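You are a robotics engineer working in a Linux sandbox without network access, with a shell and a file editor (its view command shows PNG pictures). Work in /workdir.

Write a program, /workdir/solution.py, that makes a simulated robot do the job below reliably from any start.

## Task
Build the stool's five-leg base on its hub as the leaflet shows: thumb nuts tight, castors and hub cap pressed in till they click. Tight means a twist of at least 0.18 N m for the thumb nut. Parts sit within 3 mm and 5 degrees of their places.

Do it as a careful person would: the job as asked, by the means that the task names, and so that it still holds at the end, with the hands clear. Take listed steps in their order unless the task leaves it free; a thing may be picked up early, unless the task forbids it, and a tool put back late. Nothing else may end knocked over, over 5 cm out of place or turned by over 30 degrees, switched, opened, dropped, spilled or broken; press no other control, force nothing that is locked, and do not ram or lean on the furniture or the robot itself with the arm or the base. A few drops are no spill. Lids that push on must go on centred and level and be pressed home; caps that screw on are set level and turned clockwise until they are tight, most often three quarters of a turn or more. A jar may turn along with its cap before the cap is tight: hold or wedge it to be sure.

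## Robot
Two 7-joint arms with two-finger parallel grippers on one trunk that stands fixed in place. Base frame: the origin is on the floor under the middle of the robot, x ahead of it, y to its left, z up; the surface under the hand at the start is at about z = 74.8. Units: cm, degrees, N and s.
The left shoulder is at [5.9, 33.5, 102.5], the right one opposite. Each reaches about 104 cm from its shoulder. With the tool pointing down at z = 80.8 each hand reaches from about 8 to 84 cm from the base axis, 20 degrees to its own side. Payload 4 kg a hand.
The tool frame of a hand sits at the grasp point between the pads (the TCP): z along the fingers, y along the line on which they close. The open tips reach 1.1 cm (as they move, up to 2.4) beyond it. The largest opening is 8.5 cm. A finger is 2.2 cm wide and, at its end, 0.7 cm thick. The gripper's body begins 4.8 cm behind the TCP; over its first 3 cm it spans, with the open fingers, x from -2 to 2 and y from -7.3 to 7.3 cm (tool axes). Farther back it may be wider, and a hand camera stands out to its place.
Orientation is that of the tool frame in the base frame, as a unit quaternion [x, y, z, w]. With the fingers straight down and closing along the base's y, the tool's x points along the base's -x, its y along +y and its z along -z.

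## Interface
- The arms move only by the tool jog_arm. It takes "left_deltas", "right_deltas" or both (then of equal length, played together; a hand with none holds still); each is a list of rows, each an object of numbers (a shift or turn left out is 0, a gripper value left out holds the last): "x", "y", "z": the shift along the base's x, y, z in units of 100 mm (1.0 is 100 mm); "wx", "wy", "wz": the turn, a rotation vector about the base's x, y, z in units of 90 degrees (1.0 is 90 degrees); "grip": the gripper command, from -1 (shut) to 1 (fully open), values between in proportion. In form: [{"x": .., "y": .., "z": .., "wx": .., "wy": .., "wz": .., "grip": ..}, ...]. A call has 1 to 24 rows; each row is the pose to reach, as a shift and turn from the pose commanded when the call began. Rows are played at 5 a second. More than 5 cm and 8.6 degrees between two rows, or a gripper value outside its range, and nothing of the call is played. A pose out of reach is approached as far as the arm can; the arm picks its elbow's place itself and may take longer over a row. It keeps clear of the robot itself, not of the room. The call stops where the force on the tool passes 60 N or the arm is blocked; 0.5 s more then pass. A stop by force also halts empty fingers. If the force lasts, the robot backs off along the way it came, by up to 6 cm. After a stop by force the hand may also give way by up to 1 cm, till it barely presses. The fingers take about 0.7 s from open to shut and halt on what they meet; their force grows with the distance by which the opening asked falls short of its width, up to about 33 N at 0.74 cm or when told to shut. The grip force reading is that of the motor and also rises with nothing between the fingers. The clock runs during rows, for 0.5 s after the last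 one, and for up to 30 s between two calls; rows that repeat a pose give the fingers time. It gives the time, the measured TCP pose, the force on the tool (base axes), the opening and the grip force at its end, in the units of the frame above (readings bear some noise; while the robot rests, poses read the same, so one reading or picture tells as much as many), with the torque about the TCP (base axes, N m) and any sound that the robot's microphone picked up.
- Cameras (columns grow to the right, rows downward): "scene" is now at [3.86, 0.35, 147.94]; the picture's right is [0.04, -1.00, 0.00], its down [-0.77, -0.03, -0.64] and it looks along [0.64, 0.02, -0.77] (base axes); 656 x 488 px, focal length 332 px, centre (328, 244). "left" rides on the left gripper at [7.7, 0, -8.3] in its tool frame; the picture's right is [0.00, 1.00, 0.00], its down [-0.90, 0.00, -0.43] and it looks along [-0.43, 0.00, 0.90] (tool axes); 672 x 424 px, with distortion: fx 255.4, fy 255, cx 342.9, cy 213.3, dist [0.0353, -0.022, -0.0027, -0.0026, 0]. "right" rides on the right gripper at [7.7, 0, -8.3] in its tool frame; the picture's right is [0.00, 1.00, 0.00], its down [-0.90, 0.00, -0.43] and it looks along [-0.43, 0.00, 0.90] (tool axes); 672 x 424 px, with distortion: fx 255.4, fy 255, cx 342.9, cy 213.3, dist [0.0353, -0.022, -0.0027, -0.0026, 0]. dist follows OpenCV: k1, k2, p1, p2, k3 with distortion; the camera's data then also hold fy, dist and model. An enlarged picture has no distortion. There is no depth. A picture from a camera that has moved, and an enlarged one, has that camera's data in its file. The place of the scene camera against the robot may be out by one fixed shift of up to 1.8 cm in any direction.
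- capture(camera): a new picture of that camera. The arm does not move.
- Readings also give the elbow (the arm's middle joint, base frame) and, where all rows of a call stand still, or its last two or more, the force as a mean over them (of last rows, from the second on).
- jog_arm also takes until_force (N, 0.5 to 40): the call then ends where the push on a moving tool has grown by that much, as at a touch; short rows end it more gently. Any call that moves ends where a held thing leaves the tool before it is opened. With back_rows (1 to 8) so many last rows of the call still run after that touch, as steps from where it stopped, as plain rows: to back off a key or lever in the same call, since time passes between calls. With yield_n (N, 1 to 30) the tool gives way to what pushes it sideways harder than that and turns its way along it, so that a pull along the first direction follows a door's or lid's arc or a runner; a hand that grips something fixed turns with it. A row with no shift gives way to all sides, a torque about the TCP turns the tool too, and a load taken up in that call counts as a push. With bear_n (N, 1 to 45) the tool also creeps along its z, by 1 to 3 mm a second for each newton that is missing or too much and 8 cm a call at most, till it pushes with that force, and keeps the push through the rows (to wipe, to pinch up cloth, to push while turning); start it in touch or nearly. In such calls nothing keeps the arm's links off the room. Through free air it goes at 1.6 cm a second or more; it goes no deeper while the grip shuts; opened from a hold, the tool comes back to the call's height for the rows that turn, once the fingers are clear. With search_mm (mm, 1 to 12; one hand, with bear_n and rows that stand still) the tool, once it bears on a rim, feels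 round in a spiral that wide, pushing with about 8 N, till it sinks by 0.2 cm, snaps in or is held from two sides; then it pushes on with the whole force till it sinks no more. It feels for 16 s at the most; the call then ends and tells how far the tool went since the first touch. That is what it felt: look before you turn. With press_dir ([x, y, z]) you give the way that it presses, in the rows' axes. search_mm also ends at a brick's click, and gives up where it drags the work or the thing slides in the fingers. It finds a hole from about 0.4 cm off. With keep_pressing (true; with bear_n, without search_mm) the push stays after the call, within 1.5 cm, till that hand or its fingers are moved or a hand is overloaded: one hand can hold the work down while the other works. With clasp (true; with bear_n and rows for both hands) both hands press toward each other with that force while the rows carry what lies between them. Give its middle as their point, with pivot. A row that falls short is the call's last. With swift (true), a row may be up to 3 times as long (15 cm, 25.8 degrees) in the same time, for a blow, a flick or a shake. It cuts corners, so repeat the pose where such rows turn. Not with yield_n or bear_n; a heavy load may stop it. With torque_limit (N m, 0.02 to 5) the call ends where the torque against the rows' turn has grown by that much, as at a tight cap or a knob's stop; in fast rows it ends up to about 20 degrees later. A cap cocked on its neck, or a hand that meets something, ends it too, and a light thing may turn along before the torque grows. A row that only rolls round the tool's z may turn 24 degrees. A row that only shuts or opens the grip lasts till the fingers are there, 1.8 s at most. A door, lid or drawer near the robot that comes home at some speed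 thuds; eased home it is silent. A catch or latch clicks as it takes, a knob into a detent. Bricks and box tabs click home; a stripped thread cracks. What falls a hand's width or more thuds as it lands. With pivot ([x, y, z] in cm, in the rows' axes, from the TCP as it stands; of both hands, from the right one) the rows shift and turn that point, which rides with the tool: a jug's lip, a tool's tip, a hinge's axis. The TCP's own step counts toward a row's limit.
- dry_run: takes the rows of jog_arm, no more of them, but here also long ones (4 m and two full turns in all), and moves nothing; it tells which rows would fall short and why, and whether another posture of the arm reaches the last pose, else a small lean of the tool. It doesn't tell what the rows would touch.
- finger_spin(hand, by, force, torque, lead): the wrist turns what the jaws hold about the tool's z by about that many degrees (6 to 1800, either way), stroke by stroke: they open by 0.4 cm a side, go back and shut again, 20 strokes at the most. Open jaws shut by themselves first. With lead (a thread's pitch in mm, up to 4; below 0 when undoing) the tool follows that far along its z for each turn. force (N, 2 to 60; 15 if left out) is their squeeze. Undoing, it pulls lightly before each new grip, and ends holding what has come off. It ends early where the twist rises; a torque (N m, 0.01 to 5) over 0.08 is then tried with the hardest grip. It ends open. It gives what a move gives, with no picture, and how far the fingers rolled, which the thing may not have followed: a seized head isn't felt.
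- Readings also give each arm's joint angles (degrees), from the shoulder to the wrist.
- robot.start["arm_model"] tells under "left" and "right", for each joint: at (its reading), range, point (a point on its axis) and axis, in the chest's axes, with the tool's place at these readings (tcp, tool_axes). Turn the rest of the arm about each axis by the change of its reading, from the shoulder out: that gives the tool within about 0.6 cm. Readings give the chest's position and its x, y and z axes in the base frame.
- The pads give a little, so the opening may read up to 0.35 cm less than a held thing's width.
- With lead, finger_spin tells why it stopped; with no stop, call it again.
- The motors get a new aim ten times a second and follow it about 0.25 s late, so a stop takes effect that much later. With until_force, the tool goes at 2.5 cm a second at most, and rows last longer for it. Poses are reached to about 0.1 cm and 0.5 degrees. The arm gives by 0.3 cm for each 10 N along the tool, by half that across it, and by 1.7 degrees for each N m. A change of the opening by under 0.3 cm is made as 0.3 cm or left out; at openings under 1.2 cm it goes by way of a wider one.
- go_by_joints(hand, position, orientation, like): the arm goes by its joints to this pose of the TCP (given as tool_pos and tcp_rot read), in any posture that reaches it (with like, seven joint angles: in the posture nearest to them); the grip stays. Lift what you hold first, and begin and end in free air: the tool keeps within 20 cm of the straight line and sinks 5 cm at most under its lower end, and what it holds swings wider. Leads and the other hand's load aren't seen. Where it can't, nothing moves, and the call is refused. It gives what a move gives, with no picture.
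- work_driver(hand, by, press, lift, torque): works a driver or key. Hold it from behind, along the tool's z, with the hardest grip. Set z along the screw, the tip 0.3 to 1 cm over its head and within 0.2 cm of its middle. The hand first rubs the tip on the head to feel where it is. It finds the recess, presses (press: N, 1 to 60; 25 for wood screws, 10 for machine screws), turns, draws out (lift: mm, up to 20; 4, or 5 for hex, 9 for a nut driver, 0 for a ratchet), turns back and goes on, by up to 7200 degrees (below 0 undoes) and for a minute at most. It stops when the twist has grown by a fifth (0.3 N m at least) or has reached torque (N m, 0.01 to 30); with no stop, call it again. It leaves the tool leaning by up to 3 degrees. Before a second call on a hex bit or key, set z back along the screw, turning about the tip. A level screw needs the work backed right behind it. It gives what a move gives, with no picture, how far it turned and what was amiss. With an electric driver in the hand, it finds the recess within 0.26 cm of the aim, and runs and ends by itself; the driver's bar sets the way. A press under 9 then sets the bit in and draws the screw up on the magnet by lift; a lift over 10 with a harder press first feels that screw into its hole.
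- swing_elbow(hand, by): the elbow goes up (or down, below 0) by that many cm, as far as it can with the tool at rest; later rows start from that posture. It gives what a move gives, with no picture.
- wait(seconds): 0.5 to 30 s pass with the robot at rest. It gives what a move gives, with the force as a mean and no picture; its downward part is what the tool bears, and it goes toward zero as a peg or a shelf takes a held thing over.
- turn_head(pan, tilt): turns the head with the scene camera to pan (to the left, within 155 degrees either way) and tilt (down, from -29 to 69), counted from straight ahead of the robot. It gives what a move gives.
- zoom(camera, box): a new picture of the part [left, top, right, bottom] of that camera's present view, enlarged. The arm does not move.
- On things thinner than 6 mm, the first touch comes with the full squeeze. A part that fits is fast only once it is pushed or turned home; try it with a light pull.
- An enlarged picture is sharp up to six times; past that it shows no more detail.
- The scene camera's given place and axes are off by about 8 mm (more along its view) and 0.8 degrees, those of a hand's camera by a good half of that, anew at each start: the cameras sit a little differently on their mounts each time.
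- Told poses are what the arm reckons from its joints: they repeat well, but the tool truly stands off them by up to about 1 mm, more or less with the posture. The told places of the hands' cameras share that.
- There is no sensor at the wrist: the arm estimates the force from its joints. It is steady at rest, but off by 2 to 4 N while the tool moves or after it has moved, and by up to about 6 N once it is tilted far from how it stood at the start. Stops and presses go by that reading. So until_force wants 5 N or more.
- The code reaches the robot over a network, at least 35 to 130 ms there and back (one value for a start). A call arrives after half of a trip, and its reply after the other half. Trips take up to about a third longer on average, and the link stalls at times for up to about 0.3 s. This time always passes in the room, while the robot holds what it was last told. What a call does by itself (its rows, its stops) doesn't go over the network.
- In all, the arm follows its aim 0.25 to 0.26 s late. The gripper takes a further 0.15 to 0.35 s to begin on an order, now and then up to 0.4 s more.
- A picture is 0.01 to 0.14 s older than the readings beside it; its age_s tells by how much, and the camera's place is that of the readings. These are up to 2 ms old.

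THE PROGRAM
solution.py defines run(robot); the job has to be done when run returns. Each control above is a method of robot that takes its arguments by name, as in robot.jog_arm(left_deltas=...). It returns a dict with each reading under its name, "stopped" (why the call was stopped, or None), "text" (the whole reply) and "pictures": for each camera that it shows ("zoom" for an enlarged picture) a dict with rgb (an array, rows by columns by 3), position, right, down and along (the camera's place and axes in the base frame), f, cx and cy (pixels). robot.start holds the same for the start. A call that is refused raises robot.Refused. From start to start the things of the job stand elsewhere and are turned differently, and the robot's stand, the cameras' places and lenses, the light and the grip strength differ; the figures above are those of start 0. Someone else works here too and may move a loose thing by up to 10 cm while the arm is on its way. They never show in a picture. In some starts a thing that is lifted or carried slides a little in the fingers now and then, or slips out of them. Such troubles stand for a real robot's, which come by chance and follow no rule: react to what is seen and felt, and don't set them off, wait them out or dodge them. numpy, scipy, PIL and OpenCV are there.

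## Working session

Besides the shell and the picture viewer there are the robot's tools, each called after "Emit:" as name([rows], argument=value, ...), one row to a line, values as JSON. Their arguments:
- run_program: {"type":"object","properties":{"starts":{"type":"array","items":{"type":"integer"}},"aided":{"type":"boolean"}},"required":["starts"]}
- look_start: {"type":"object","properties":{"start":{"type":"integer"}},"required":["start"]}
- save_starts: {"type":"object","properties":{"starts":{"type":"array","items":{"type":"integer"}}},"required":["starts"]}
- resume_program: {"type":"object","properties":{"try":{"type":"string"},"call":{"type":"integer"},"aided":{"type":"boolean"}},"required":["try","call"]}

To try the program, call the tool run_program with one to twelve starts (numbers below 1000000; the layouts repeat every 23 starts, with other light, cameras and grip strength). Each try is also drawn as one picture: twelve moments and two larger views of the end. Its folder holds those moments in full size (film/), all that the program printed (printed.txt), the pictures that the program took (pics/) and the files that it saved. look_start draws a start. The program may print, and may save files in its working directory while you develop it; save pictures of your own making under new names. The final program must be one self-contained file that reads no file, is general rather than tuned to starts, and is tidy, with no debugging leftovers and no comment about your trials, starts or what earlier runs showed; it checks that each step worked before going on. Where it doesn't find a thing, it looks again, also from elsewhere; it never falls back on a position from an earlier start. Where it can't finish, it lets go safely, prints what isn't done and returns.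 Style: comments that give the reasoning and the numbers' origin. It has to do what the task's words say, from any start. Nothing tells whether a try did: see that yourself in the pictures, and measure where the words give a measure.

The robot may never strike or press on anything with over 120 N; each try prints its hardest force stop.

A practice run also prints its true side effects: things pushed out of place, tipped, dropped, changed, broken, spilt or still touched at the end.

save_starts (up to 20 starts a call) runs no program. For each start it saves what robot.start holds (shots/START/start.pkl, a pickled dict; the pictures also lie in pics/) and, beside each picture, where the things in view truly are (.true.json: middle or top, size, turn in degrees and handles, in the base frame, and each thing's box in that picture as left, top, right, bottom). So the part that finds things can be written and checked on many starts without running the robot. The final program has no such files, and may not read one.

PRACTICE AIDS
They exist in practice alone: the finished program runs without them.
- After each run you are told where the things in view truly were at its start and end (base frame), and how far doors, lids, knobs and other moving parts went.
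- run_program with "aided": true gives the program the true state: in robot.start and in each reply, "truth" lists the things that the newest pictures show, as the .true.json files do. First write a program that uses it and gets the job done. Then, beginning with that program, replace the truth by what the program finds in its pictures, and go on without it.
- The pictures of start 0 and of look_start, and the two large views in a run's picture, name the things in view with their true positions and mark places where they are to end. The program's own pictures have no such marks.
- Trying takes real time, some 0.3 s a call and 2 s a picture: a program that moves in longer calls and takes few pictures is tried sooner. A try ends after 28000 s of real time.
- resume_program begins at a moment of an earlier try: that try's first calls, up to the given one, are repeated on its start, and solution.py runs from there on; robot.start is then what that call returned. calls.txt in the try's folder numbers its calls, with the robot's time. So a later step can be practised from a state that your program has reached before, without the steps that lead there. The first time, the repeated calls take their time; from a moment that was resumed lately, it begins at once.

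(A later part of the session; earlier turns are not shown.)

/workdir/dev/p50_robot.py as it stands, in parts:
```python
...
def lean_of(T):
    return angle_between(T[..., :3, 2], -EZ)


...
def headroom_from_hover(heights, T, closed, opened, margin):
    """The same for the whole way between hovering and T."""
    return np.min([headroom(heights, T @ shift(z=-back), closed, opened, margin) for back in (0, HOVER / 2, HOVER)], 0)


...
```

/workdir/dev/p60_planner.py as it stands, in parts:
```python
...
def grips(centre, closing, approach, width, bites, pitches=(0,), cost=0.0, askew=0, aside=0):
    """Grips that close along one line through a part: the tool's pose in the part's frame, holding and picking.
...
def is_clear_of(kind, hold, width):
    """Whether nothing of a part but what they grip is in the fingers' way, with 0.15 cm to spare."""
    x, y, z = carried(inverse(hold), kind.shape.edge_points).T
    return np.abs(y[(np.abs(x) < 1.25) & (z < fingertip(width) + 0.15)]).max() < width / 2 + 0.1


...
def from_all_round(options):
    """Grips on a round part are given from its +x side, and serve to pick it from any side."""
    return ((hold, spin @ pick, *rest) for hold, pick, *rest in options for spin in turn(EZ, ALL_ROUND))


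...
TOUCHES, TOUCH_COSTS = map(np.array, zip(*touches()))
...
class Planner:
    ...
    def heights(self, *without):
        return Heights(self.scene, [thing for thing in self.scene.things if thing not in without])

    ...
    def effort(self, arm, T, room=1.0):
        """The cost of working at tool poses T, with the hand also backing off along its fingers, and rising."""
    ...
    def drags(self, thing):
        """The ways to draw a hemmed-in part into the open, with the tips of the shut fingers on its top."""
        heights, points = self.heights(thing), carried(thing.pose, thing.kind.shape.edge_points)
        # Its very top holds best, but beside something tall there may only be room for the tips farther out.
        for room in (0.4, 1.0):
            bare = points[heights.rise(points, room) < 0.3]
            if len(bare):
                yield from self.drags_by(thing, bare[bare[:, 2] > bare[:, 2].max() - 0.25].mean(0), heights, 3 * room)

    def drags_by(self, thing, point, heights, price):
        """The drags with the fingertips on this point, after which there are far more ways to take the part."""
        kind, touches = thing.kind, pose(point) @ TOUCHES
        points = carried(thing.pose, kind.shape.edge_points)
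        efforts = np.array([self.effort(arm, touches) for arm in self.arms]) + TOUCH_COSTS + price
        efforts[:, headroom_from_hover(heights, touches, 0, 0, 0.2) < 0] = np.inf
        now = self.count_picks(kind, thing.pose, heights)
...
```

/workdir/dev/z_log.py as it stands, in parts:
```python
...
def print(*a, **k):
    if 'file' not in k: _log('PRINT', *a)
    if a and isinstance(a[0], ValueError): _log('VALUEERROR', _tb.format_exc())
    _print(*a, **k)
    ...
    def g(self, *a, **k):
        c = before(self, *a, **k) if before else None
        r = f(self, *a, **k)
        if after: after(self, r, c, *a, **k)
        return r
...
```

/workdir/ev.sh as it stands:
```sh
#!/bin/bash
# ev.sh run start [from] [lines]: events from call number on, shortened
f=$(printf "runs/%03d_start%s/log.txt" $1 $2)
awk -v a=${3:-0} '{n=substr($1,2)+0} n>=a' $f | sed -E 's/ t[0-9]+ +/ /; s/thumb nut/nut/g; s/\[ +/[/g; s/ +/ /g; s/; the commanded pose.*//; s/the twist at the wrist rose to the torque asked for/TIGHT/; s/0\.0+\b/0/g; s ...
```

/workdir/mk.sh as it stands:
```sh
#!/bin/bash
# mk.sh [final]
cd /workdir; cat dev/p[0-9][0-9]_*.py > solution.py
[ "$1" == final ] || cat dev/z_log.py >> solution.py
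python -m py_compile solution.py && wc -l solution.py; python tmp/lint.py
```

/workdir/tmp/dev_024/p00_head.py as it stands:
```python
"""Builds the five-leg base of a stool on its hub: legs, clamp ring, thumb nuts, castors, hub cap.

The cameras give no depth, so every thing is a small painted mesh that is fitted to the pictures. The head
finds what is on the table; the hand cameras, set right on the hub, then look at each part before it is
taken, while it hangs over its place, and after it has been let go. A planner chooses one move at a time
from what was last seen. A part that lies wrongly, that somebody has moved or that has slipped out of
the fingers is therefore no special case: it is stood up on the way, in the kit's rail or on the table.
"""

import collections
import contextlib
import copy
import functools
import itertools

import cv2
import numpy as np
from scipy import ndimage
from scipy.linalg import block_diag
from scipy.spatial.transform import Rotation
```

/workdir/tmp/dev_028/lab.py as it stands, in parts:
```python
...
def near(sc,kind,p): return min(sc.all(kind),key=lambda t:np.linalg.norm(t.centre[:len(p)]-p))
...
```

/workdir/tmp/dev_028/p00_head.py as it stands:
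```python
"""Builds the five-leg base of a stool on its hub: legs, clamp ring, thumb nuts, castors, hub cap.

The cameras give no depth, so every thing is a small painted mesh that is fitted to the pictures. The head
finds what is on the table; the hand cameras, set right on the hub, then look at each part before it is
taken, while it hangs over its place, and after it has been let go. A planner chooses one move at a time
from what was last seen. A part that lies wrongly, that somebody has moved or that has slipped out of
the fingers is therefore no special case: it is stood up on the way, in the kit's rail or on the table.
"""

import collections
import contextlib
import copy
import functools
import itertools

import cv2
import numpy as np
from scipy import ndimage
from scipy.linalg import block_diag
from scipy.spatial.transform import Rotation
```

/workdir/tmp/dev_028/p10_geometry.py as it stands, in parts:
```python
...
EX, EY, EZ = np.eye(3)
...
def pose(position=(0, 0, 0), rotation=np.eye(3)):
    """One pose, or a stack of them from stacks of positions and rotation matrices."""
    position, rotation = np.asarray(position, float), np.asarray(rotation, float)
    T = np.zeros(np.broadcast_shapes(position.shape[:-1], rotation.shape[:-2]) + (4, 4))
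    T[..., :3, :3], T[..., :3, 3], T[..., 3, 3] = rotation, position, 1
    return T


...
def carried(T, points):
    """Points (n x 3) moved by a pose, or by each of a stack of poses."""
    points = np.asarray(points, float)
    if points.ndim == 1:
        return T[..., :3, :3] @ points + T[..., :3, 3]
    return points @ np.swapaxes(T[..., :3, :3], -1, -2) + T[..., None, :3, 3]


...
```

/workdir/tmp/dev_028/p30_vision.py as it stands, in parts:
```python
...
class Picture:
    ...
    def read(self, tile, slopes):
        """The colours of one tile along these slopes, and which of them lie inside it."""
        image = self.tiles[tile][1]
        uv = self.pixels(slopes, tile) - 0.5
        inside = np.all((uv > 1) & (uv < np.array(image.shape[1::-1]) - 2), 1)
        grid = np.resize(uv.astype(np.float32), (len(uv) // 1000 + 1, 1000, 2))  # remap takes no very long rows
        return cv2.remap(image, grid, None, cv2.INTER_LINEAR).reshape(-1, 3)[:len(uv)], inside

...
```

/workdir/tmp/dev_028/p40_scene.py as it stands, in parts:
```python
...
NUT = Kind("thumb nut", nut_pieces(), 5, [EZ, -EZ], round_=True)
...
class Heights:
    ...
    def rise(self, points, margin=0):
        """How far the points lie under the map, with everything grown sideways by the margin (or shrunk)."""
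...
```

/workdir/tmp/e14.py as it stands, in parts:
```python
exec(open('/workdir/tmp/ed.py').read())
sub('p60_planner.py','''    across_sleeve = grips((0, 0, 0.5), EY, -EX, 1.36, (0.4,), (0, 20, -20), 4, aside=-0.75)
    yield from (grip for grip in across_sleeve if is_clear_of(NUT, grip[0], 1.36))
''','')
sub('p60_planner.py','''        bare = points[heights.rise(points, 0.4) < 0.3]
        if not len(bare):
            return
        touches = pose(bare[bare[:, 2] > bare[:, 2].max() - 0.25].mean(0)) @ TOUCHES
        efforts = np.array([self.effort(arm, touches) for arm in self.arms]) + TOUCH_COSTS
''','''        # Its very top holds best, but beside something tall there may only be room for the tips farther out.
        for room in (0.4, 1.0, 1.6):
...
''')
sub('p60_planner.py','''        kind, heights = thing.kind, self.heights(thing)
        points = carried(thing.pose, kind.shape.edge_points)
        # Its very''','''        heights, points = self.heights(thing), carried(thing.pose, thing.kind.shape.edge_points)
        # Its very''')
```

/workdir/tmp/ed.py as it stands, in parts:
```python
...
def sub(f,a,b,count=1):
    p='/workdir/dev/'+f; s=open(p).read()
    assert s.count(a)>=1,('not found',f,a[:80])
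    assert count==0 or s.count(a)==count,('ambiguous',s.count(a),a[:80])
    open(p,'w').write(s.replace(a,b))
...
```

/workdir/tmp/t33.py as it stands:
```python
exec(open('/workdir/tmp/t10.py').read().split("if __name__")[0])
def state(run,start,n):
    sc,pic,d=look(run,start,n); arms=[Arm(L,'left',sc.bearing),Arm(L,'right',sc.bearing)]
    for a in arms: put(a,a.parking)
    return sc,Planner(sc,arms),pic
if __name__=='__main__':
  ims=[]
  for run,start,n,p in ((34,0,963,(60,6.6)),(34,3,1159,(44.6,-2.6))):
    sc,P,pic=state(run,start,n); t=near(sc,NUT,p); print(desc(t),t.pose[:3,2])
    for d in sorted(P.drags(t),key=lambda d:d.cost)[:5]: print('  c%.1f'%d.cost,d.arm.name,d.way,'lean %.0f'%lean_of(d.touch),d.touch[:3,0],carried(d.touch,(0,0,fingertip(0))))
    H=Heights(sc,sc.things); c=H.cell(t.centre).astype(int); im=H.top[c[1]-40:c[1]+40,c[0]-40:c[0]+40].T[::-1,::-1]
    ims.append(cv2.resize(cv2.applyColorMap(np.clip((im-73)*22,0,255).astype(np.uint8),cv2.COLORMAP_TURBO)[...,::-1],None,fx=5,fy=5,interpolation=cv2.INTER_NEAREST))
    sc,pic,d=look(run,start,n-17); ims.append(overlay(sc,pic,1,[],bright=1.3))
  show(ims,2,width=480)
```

Emit:
resume_program(try="034_start0", call=952, aided=true)

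```text
start 0: the program ran to its end; ended at 2650 s after 148 calls; force stops 0; side effects: sb nut4 on the floor; picture: runs/035_start0/film.png
truly, at the start (base frame, cm): stool leg middle [46.6, 23.7, 75.2], turned 179.0 degrees; stool leg middle [35.6, 41.8, 75.2], turned -84.0 degrees; stool leg middle [48.9, 37.1, 75.2], turned -82.0 degrees; stool leg middle [56.9, 41.2, 75.2], turned -83.0 degrees; stool leg middle [74.1, 36.5, 75.2], turned 31.0 degrees; clamp ring middle [41.1, -34.4, 76.2], turned -70.0 degrees; thumb nut middle [70.1, -2.1, 75.2], turned 72.0 degrees; stool castor middle [62.6, -10.0, 76.2], turned 124.0 degrees; thumb nut middle [54.3, -30.2, 76.0], turned 26.0 degrees; stool castor middle [48.6, -15.0, 76.4], turned 178.0 degrees; thumb nut middle [56.9, -35.8, 76.0], turned -86.0 degrees; stool castor middle [56.6, 11.8, 77.4], turned -139.0 degrees; thumb nut middle [80.4, -31.5, 75.2], turned 94.0 degrees; stool castor middle [56.6, -19.3, 78.1], turned -90.0 degrees; thumb nut middle [60.1, -43.9, 75.1], turned -52.0 degrees; stool castor middle [72.7, -22.9, 76.2], turned 70.0 degrees
truly, at the end (base frame, cm): stool leg middle [40.7, -2.3, 78.8], turned -144.0 degrees; stool leg middle [53.5, -6.4, 78.8], turned -72.0 degrees; stool leg middle [40.7, 11.2, 78.8], turned 144.0 degrees; stool leg middle [53.6, 15.4, 78.8], turned 72.0 degrees; stool leg middle [61.5, 4.5, 78.8], turned 0.0 degrees; clamp ring middle [50.0, 4.5, 80.6], turned -18.0 degrees; thumb nut middle [60.5, 6.8, 76.3], turned -61.0 degrees; stool castor middle [53.2, -20.0, 78.6], turned 0.0 degrees; thumb nut middle [45.8, 7.6, 81.6], turned -67.0 degrees; stool castor middle [43.1, -18.6, 78.6], turned 120.0 degrees; thumb nut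 middle [51.6, 9.4, 81.6], turned -141.0 degrees; stool castor middle [68.2, -20.0, 78.6], turned 0.0 degrees; stool castor middle [59.0, -21.7, 78.6], turned -90.0 degrees; thumb nut middle [51.6, -0.4, 81.6], turned 178.0 degrees; stool castor middle [72.7, -22.9, 76.2], turned 70.0 degrees; hub cap middle [72.5, -12.0, 74.9], turned 9.0 degrees
```

```bash
cd /workdir; ./ev.sh 35 0 0 60 200; sed -n 1,40p runs/035_start0/calls.log | cut -c1-220
```

```text
#0 study nut[60.2 6.6 76.4]/64 e0.85
#13 cross 2 nut[60.2 6.6 76.3]/63 e0.87 [-0.73 -0.52 0.45] true[0.08 0.12 0 ]/64
#13 DRAG left nut[60.2 6.6 76.3]/63 e0.87 [1.5 2.6 0 ] c0.1 lean 0 [60.23 7.79 79.88] true[0.08 0.12 0 ]/64
#21 study nut[61.7 9.2 76.3]/63 e0
#25 refresh 0s new nut[60.3 6.5 76.4]/63 e0.88; gone nut[61.7 9.2 76.3]
#32 cross 3 nut[60.3 6.6 76.3]/64 e0.86 [-0.89 -0.08 0.44] true[0.05 0.13 -0.04]/64
#32 DRAG left nut[60.3 6.6 76.3]/64 e0.86 [1.5 2.6 0 ] c0.3 lean 0 [60.14 7.77 79.91] true[0.05 0.13 -0.04]/64
#40 study nut[61.8 9.2 76.3]/64 e0
#45 refresh 0s new nut[60.3 6.6 76.4]/64 e0.89; gone nut[61.8 9.2 76.3]
#52 cross 3 nut[60.3 6.6 76.3]/64 e0.85 [-0.74 -0.51 0.44] true[0.07 0.12 -0.04]/64
#52 DRAG right nut[60.3 6.6 76.3]/64 e0.85 [1.5 2.6 0 ] c0.4 lean 0 [60.32 7.78 79.92] true[0.07 0.12 -0.04]/64
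#63 study nut[61.8 9.2 76.3]/64 e0
#70 refresh 0s new nut[60.4 6.6 76.4]/64 e0.89; gone nut[61.8 9.2 76.3]
#77 cross 3 nut[60.4 6.6 76.3]/64 e0.83 [-0.87 0.2 0.44] true[0.03 0.09 -0.03]/64
#77 DRAG right nut[60.4 6.6 76.3]/64 e0.83 [0.78 2.9 0 ] c1.1 lean 0 [60.34 7.8 79.9 ] true[0.03 0.09 -0.03]/64
#88 study nut[61.1 9.5 76.3]/64 e0
#95 refresh 0s new nut[60.4 6.6 76.4]/62 e0.87; gone nut[61.1 9.5 76.3]
#102 cross 3 nut[60.4 6.6 76.3]/64 e0.85 [-0.88 -0.16 0.44] true[0.08 0.08 -0.04]/64
#102 DRAG left nut[60.4 6.6 76.3]/64 e0.85 [1.5 2.6 0 ] c2.2 lean 15 [61.11 8.24 79.65] true[0.08 0.08 -0.04]/64
#109 study nut[61.9 9.2 76.3]/64 e0
#112 refresh 0s new nut[60.4 6.6 76.4]/64 e0.90; gone nut[61.9 9.2 76.3]
#119 cross 3 nut[60.4 6.6 76.4]/64 e0.84 [-0.57 -0.69 0.44] true[0.08 0.18 -0.08]/64
#119 DRAG left nut[60.4 6.6 76.4]/64 e0.84 [1.5 2.6 0 ] c2.1 lean 15 [60.11 8.37 79.69] true[0.08 0.18 -0.08]/64
#127 study nut[61.9 9.2 76.4]/64 e0
#130 refresh 0s new nut[60.5 6.6 76.4]/64 e0.90; gone nut[61.9 9.2 76.4]
#137 cross 3 nut[60.5 6.7 76.3]/64 e0.85 [-0.9 0.03 0.44] true[0 0.14 -0.05]/64
#137 DRAG left nut[60.5 6.7 76.3]/64 e0.85 [1.5 2.6 0 ] c2.2 lean 15 [61.12 8.29 79.65] true[0 0.14 -0.05]/64
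#148 end real 980 s, 178 MB
1 t2208 jog_arm left 15  p[58.3, 6.49, 86.65] F[-0.6, -0.2, 0.0] T[0.15, -0.27, -0.09] w3.76 q[11, 45, -29, 80, 27, 54, 88]  
2 t2211 jog_arm left 14  p[60.22, 9.02, 86.79] F[-2.0, 0.4, -0.6] T[0.09, -0.5, 0.03] w3.76 q[-2, 48, -31, 77, 5, 53, 69]  
3 t2211 capture   {'camera': 'left'}  {'taken': ''}
4 t2211 zoom   {'camera': 'left'}  {'4.38 times; it has an f, cx and cy of its own': ''}
5 t2216 jog_arm left 14  p[62.21, 9.03, 86.6] F[-1.4, -0.1, 0.1] T[0.05, -0.25, -0.09] w3.76 q[6, 53, -18, 62, -4, 68, 29]  
6 t2219 jog_arm left 14  p[64.1, 9.04, 86.24] F[-1.2, 0.7, 0.1] T[0.16, -0.26, 0.09] w3.76 q[12, 62, -6, 42, -12, 87, -14]  
7 t2219 capture   {'camera': 'left'}  {'taken': ''}
8 t2219 zoom   {'camera': 'left'}  {'4.42 times; it has an f, cx and cy of its own': ''}
9 t2224 jog_arm left 19  p[61.42, 7.3, 86.19] F[-1.4, 0.2, -1.0] T[0.19, -0.29, -0.06] w3.76 q[16, 53, -15, 60, 7, 70, 36]  
10 t2228 jog_arm left 18  p[58.79, 5.63, 86.08] F[-0.9, 0.7, -0.4] T[0.07, -0.26, -0.19] w3.76 q[20, 49, -22, 70, 27, 64, 77]  
11 t2232 jog_arm left 18  p[56.33, 4.03, 85.97] F[-1.1, -1.9, -0.8] T[0.4, -0.28, -0.08] w3.76 q[26, 49, -28, 77, 45, 66, 113]  
12 t2232 capture   {'camera': 'left'}  {'taken': ''}
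13 t2232 zoom   {'camera': 'left'}  {'4.37 times; it has an f, cx and cy of its own': ''}
14 t2245 jog_arm left 1  grip 0.0 p[56.36, 4.05, 85.99] F[-0.9, -1.8, -0.9] T[0.4, -0.26, -0.08] w0.0 q[26, 49, -28, 77, 45, 66, 113]  
15 t2249 jog_arm left 15  p[58.32, 5.99, 86.93] F[-1.6, -0.2, -0.6] T[0.08, -0.46, -0.07] w0.0 q[20, 47, -24, 73, 30, 64, 84]  
16 t2253 jog_arm left 14  p[60.27, 7.82, 87.87] F[-1.4, -1.6, -0.4] T[0.5, -0.28, -0.24] w0.0 q[16, 49, -18, 65, 15, 68, 56]  
17 t2258 jog_arm left 23 {'until_force': 8} p[60.22, 7.86, 80.06] F[-1.1, -1.5, 0.9] T[0.43, -0.43, -0.08] w0.0 q[16, 54, -17, 70, 16, 58, 55]  
18 t2259 jog_arm left 5 {'bear_n': 6, 'press_dir': [0, 0, -1]} p[60.32, 7.74, 80.05] F[-1.3, 1.4, 5.6] T[0.14, -0.12, -0.14] w0.0 q[17, 54, -17, 70, 16, 58, 54]  
19 t2263 jog_arm left 13  p[61.74, 10.41, 79.68] F[-1.3, 0.0, -0.6] T[0.3, -0.38, -0.18] w0.0 q[14, 55, -17, 69, 16, 58, 57]  
20 t2264 jog_arm left 6  p[61.65, 10.3, 87.7] F[-1.9, 0.3, -1.0] T[0.22, -0.28, -0.3] w0.0 q[14, 49, -18, 65, 15, 68, 58]  
21 t2266 jog_arm left 1  grip 8.5 p[61.66, 10.31, 87.68] F[-1.9, 0.2, -1.0] T[0.23, -0.29, -0.3] w8.51 q[14, 49, -18, 65, 15, 68, 58]  
22 t2270 jog_arm left 14  p[60.54, 9.81, 87.13] F[-0.5, 0.4, -1.4] T[0.17, -0.29, 0.08] w8.51 q[22, 41, -5, 80, 10, 50, 14]  
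23 t2273 jog_arm left 14  p[59.34, 9.21, 86.69] F[0.0, -1.1, -0.8] T[0.33, -0.06, 0.11] w8.51 q[37, 37, 12, 95, 3, 32, -31]  
24 t2273 capture   {'camera': 'left'}  {'taken': ''}
25 t2273 zoom   {'camera': 'left'}  {'4.39 times; it has an f, cx and cy of its own': ''}
26 t2277 jog_arm left 14  p[64.01, 8.34, 86.26] F[-0.1, 0.3, 0.7] T[0.33, -0.07, -0.12] w8.51 q[11, 62, -12, 41, -7, 86, 14]  
27 t2277 capture   {'camera': 'left'}  {'taken': ''}
28 t2277 zoom   {'camera': 'left'}  {'4.40 times; it has an f, cx and cy of its own': ''}
29 t2282 jog_arm left 23  p[59.68, 7.49, 86.29] F[-0.9, 0.4, -0.9] T[0.12, -0.37, -0.02] w8.51 q[10, 47, -24, 75, 15, 56, 71]  
30 t2288 jog_arm left 23  p[55.38, 6.57, 85.89] F[-1.7, -1.0, -0.6] T[0.35, -0.5, -0.02] w8.51 q[16, 39, -28, 98, 48, 40, 108]  
31 t2288 capture   {'camera': 'left'}  {'taken': ''}
32 t2288 zoom   {'camera': 'left'}  {'4.39 times; it has an f, cx and cy of its own': ''}
33 t2300 jog_arm left 1  grip 0.0 p[55.4, 6.59, 85.87] F[-1.3, -0.5, -1.2] T[0.24, -0.43, -0.04] w0.0 q[16, 39, -28, 98, 49, 40, 107]  
34 t2305 jog_arm left 20  p[57.7, 7.14, 86.82] F[-1.3, -0.2, -0.4] T[0.18, -0.29, -0.04] w0.0 q[27, 40, -3, 84, 10, 47, 12]  
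35 t2310 jog_arm left 20  p[60.1, 7.75, 87.93] F[-2.0, 1.5, -1.0] T[0.06, -0.48, -0.05] w0.0 q[38, 49, 28, 66, -22, 70, -101]  
36 t2315 jog_arm left 23 {'until_force': 8} p[60.17, 7.84, 80.12] F[-0.3, -1.2, -1.3] T[0.44, -0.14, 0.01] w0.0 q[38, 54, 27, 71, -25, 60, -98]  
37 t2316 jog_arm left 5 {'bear_n': 6, 'press_dir': [0, 0, -1]} p[60.24, 7.81, 79.98] F[-2.8, 0.9, 6.0] T[0.15, -0.32, -0.14] w0.0 q[38, 54, 27, 72, -25, 60, -98]  
38 t2319 jog_arm left 12  p[61.66, 10.35, 79.61] F[-2.2, -2.2, -0.8] T[0.48, -0.51, -0.01] w0.0 q[35, 55, 27, 71, -25, 60, -96]  
39 t2322 jog_arm left 6  p[61.58, 10.4, 87.49] F[-1.6, -0.2, 0.8] T[0.25, -0.34, -0.12] w0.0 q[35, 49, 28, 66, -23, 69, -98]  
40 t2323 jog_arm left 1  grip 8.5 p[61.64, 10.4, 87.53] F[-1.0, 0.0, -0.4] T[0.35, -0.26, -0.22] w8.51 q[35, 49, 28, 66, -23, 70, -98]  
```

```bash
cd /workdir; ./mk.sh >/dev/null; cat > tmp/t35.py <<'EOF'
exec(open('/workdir/tmp/t33.py').read().split("if __name__=='__main__':\n  ims")[0])
S=[]
for run,start,n,p in ((34,0,963,(60,6.6)),(34,3,1159,(44.6,-2.6))):
    sc,P,pic=state(run,start,n); t=near(sc,NUT,p); S.append((t,P.heights(t)))
for pitch in (-5,-10,-15,-20,-25):
  for aside in (-.4,-.5,-.6,-.7):
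    for bite in (.45,.3):
      G=[g for g in from_all_round(grips((0, 0, 0), EY, -EX, 1.36, (bite,), (pitch,), 4, aside=aside)) if is_clear_of(NUT,g[0],1.36)]
      if not G: continue
      out=[]
      for t,H in S:
        at=t.pose@np.array([g[1] for g in G]); at=at[lean_of(at)<60]
        out.append([headroom_from_hover(H,at,1.36,1.36+e,m).max().round(2) for e,m in ((.8,.2),(.6,0))])
      print(pitch,'overlap %.1f'%(1.1+aside),bite,np.array(out).ravel())
EOF
python tmp/t35.py; uptime
```

```text
-5 overlap 0.7 0.45 [-0.66 -0.48 -0.55 -0.55]
-5 overlap 0.7 0.3 [-0.52 -0.34 -0.42 -0.41]
-5 overlap 0.6 0.45 [-0.69 -0.52 -0.59 -0.59]
-5 overlap 0.6 0.3 [-0.38 -0.38 -0.45 -0.45]
-5 overlap 0.5 0.45 [-0.55 -0.55 -0.63 -0.62]
-5 overlap 0.5 0.3 [-0.41 -0.41 -0.49 -0.48]
-5 overlap 0.4 0.45 [-0.59 -0.59 -0.66 -0.66]
-5 overlap 0.4 0.3 [-0.45 -0.45 -0.53 -0.52]
-10 overlap 0.7 0.45 [-0.55 -0.37 -0.85 -0.44]
-10 overlap 0.7 0.3 [-0.41 -0.22 -0.72 -0.3 ]
-10 overlap 0.6 0.45 [-0.58 -0.4  -0.88 -0.47]
-10 overlap 0.6 0.3 [-0.44 -0.25 -0.75 -0.32]
-10 overlap 0.5 0.45 [-0.61 -0.43 -0.91 -0.5 ]
-10 overlap 0.5 0.3 [-0.47 -0.28 -0.78 -0.35]
-10 overlap 0.4 0.45 [-0.64 -0.45 -0.53 -0.52]
-10 overlap 0.4 0.3 [-0.5  -0.31 -0.39 -0.38]
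-15 overlap 0.7 0.45 [-0.44 -0.43 -0.74 -0.71]
-15 overlap 0.7 0.3 [-0.29 -0.29 -0.61 -0.18]
-15 overlap 0.6 0.45 [-0.46 -0.27 -0.76 -0.34]
-15 overlap 0.6 0.3 [-0.31 -0.12 -0.63 -0.2 ]
-15 overlap 0.5 0.45 [-0.48 -0.29 -0.78 -0.76]
-15 overlap 0.5 0.3 [-0.34 -0.15 -0.65 -0.62]
-15 overlap 0.4 0.45 [-0.5  -0.31 -0.81 -0.38]
-15 overlap 0.4 0.3 [-0.36 -0.17 -0.67 -0.24]
-20 overlap 0.6 0.45 [-0.33 -0.32 -0.64 -0.61]
-20 overlap 0.6 0.3 [-0.18 -0.17 -0.5  -0.48]
-20 overlap 0.5 0.45 [-0.34 -0.33 -0.66 -0.63]
-20 overlap 0.5 0.3 [-0.2  -0.19 -0.52 -0.49]
-20 overlap 0.4 0.45 [-0.35 -0.35 -0.67 -0.64]
-20 overlap 0.4 0.3 [-0.21 -0.2  -0.53 -0.09]
-25 overlap 0.4 0.45 [-0.2  -0.19 -1.3  -0.5 ]
-25 overlap 0.4 0.3 [-0.05 -0.05 -1.16 -0.36]
 11:47:07 up 18:21,  0 users,  load average: 0.20, 0.22, 0.34
```

```bash
cd /workdir; cat > tmp/e15.py <<'EOF'
exec(open('/workdir/tmp/ed.py').read())
sub('p60_planner.py','''        # Its very top holds best, but beside something tall there may only be room for the tips farther out.
        for room in (0.4, 1.0):
            bare = points[heights.rise(points, room) < 0.3]
            if len(bare):
                yield from self.drags_by(thing, bare[bare[:, 2] > bare[:, 2].max() - 0.25].mean(0), heights, 3 * room)

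    def drags_by(self, thing, point, heights, price):
        """The drags with the fingertips on this point, after which there are far more ways to take the part."""
        kind, touches = thing.kind, pose(point) @ TOUCHES
        points = carried(thing.pose, kind.shape.edge_points)
        efforts = np.array([self.effort(arm, touches) for arm in self.arms]) + TOUCH_COSTS + price
''','''        bare = points[heights.rise(points, 0.4) < 0.3]
        if not len(bare):
            return
        touches = pose(bare[bare[:, 2] > bare[:, 2].max() - 0.25].mean(0)) @ TOUCHES
        efforts = np.array([self.effort(arm, touches) for arm in self.arms]) + TOUCH_COSTS
''')
sub('p60_planner.py','''        heights, points = self.heights(thing), carried(thing.pose, thing.kind.shape.edge_points)
        bare''','''        kind, heights = thing.kind, self.heights(thing)
        points = carried(thing.pose, kind.shape.edge_points)
        bare''')
sub('p00_head.py','''the fingers is therefore no special case: it is stood up on the way, in the kit's rail or on the table.
''','''the fingers is therefore no special case: it is stood up on the way, in the kit's rail or on the table.
One that lies where no grip fits is first drawn into the open with the fingertips.
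''')
EOF
python tmp/e15.py; ./mk.sh; nproc; tail -12 tmp/t10.py; (time timeout 560 python tmp/t10.py 100 124) 2>&1 | tail -40 | cut -c1-200
```

```text
2588 solution.py
unused local self lying
unused local self lift
unused local self lower
unused local self drive_home
unused local self let_go
unused local self attempt
2
    H=Heights(sc,sc.things); c=H.cell(sc.all(STAND)[0].centre).astype(int)
    im=H.top[max(0,c[1]-290):c[1]+240,max(0,c[0]-120):c[0]+180].T[::-1,::-1]
    return cv2.applyColorMap(np.clip((im-73)*22,0,255).astype(np.uint8),cv2.COLORMAP_TURBO)[...,::-1]
ROT=float(os.environ.get('ROT',0))
DROP=float(os.environ.get('DROP',0))
if __name__=='__main__' and len(sys.argv)>2:
    from multiprocessing import Pool
    seeds=range(int(sys.argv[2]),int(sys.argv[3])) if len(sys.argv)==4 and int(sys.argv[3])>int(sys.argv[2]) else [int(a) for a in sys.argv[2:]]
    for s,out,t in Pool(2).imap(one,seeds):
        print(s,len(out),'moves %.0fs'%t,flush=True)
        for o in out:
            if sys.argv[1]=='v' or 'STUCK' in o or float(o.split(' c')[-1].split()[0])>float(sys.argv[1]): print('   ',o)
124 27 moves 25s

real	0m26.458s
user	0m24.756s
sys	0m0.626s
```

```bash
cd /workdir; (time timeout 570 python tmp/t10.py 9 100 130) 2>&1 | tail -70 | cut -c1-200
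```

```text
100 29 moves 44s
    castor    l [80. 14.]/90->[74. 55.] - c11.0 sp2.0 w4.3 lean 30/30 t3.2
    castor    l [71.  5.]/90->[54. 51.] - c9.8 sp2.0 w4.3 lean 15/15 t1.9
    castor    r [ 76. -25.]/90->[ 54. -18.] kit c9.3 sp2.0 w4.3 lean 30/64 t1.5
101 27 moves 37s
    castor    r [ 50. -51.]/90->[ 79. -23.] kit c9.4 sp2.0 w4.8 lean 45/45 t2.8
102 26 moves 32s
103 23 moves 19s
104 24 moves 16s
    castor    l [57. -4.]/90->[ 44. -15.] kit c11.2 sp2.0 w4.4 lean 30/61 t0.2
    castor    r [ 67. -30.]/90->[ 52. -18.] kit c9.4 sp2.0 w4.3 lean 30/64 t1.7
105 25 moves 29s
106 27 moves 29s
107 26 moves 35s
108 27 moves 33s
    castor    l [81. 16.]/90->[75. 54.] - c11.8 sp2.0 w4.3 lean 30/30 t2.2
    castor    r [ 49. -10.]/90->[ 44. -19.] kit c12.9 sp0.8 w4.3 lean 30/64 t0.4
109 27 moves 28s
    castor    l [62. 19.]/90->[ 61. -12.] kit c9.4 sp2.0 w4.3 lean 30/64 t1.1
110 27 moves 31s
    castor    l [76. -9.]/90->[75. 34.] - c10.3 sp2.0 w4.8 lean 30/30 t1.3
111 24 moves 22s
112 24 moves 23s
113 23 moves 24s
114 28 moves 31s
    castor    r [ 69. -34.]/90->[ 60. -28.] kit c9.7 sp2.0 w4.3 lean 30/64 t2.0
115 25 moves 18s
116 24 moves 21s
117 29 moves 41s
    castor    l [ 46. -23.]/90->[55. 32.] - c10.2 sp2.0 w4.3 lean 15/15 t1.6
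118 27 moves 32s
    castor    r [66.  3.]/90->[ 45. -11.] kit c10.1 sp2.0 w4.3 lean 30/64 t0.3
119 27 moves 31s
120 27 moves 24s
    castor    l [69. -0.]/90->[ 70. -30.] kit c11.1 sp2.0 w4.3 lean 30/64 t0.1
    castor    r [ 85. -36.]/90->[ 51. -31.] kit c10.2 sp2.0 w4.3 lean 30/64 t2.0
121 27 moves 29s
122 25 moves 32s
    castor    l [ 61. -15.]/90->[ 73. -28.] kit c10.0 sp0.8 w4.3 lean 30/64 t0.7
123 25 moves 28s
124 27 moves 25s
    leg       l [77. 53.]/0->[64. 10.] hub c11.8 sp2.0 w3.2 lean 22/12 t0.1
    castor    l [79. -4.]/90->[76. 25.] - c9.3 sp2.0 w4.3 lean 30/30 t1.4
125 27 moves 33s
    castor    r [79. 12.]/90->[ 74. -20.] kit c9.2 sp2.0 w4.3 lean 30/64 t2.0
    castor    r [ 67. -26.]/90->[ 77. -47.] - c10.1 sp2.0 w4.3 lean 15/15 t1.7
126 24 moves 24s
    castor    r [57. 10.]/90->[ 29. -11.] kit c9.8 sp2.0 w4.3 lean 30/64 t0.3
127 24 moves 23s
128 25 moves 20s
129 25 moves 21s
    castor    r [ 65. -33.]/90->[ 69. -26.] kit c9.4 sp2.0 w4.3 lean 30/64 t1.9

real	7m8.964s
user	12m34.418s
sys	0m21.780s
```

```bash
cd /workdir; ./mk.sh final; awk 'length>120' solution.py; md5sum solution.py; cp solution.py tmp/final_036.py; rm -rf tmp/dev_036; cp -r dev tmp/dev_036
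```

```text
2489 solution.py
unused local self lying
unused local self lift
unused local self lower
unused local self drive_home
unused local self let_go
unused local self attempt
8b10941c791242920f7a686b2be0e8b0  solution.py
```

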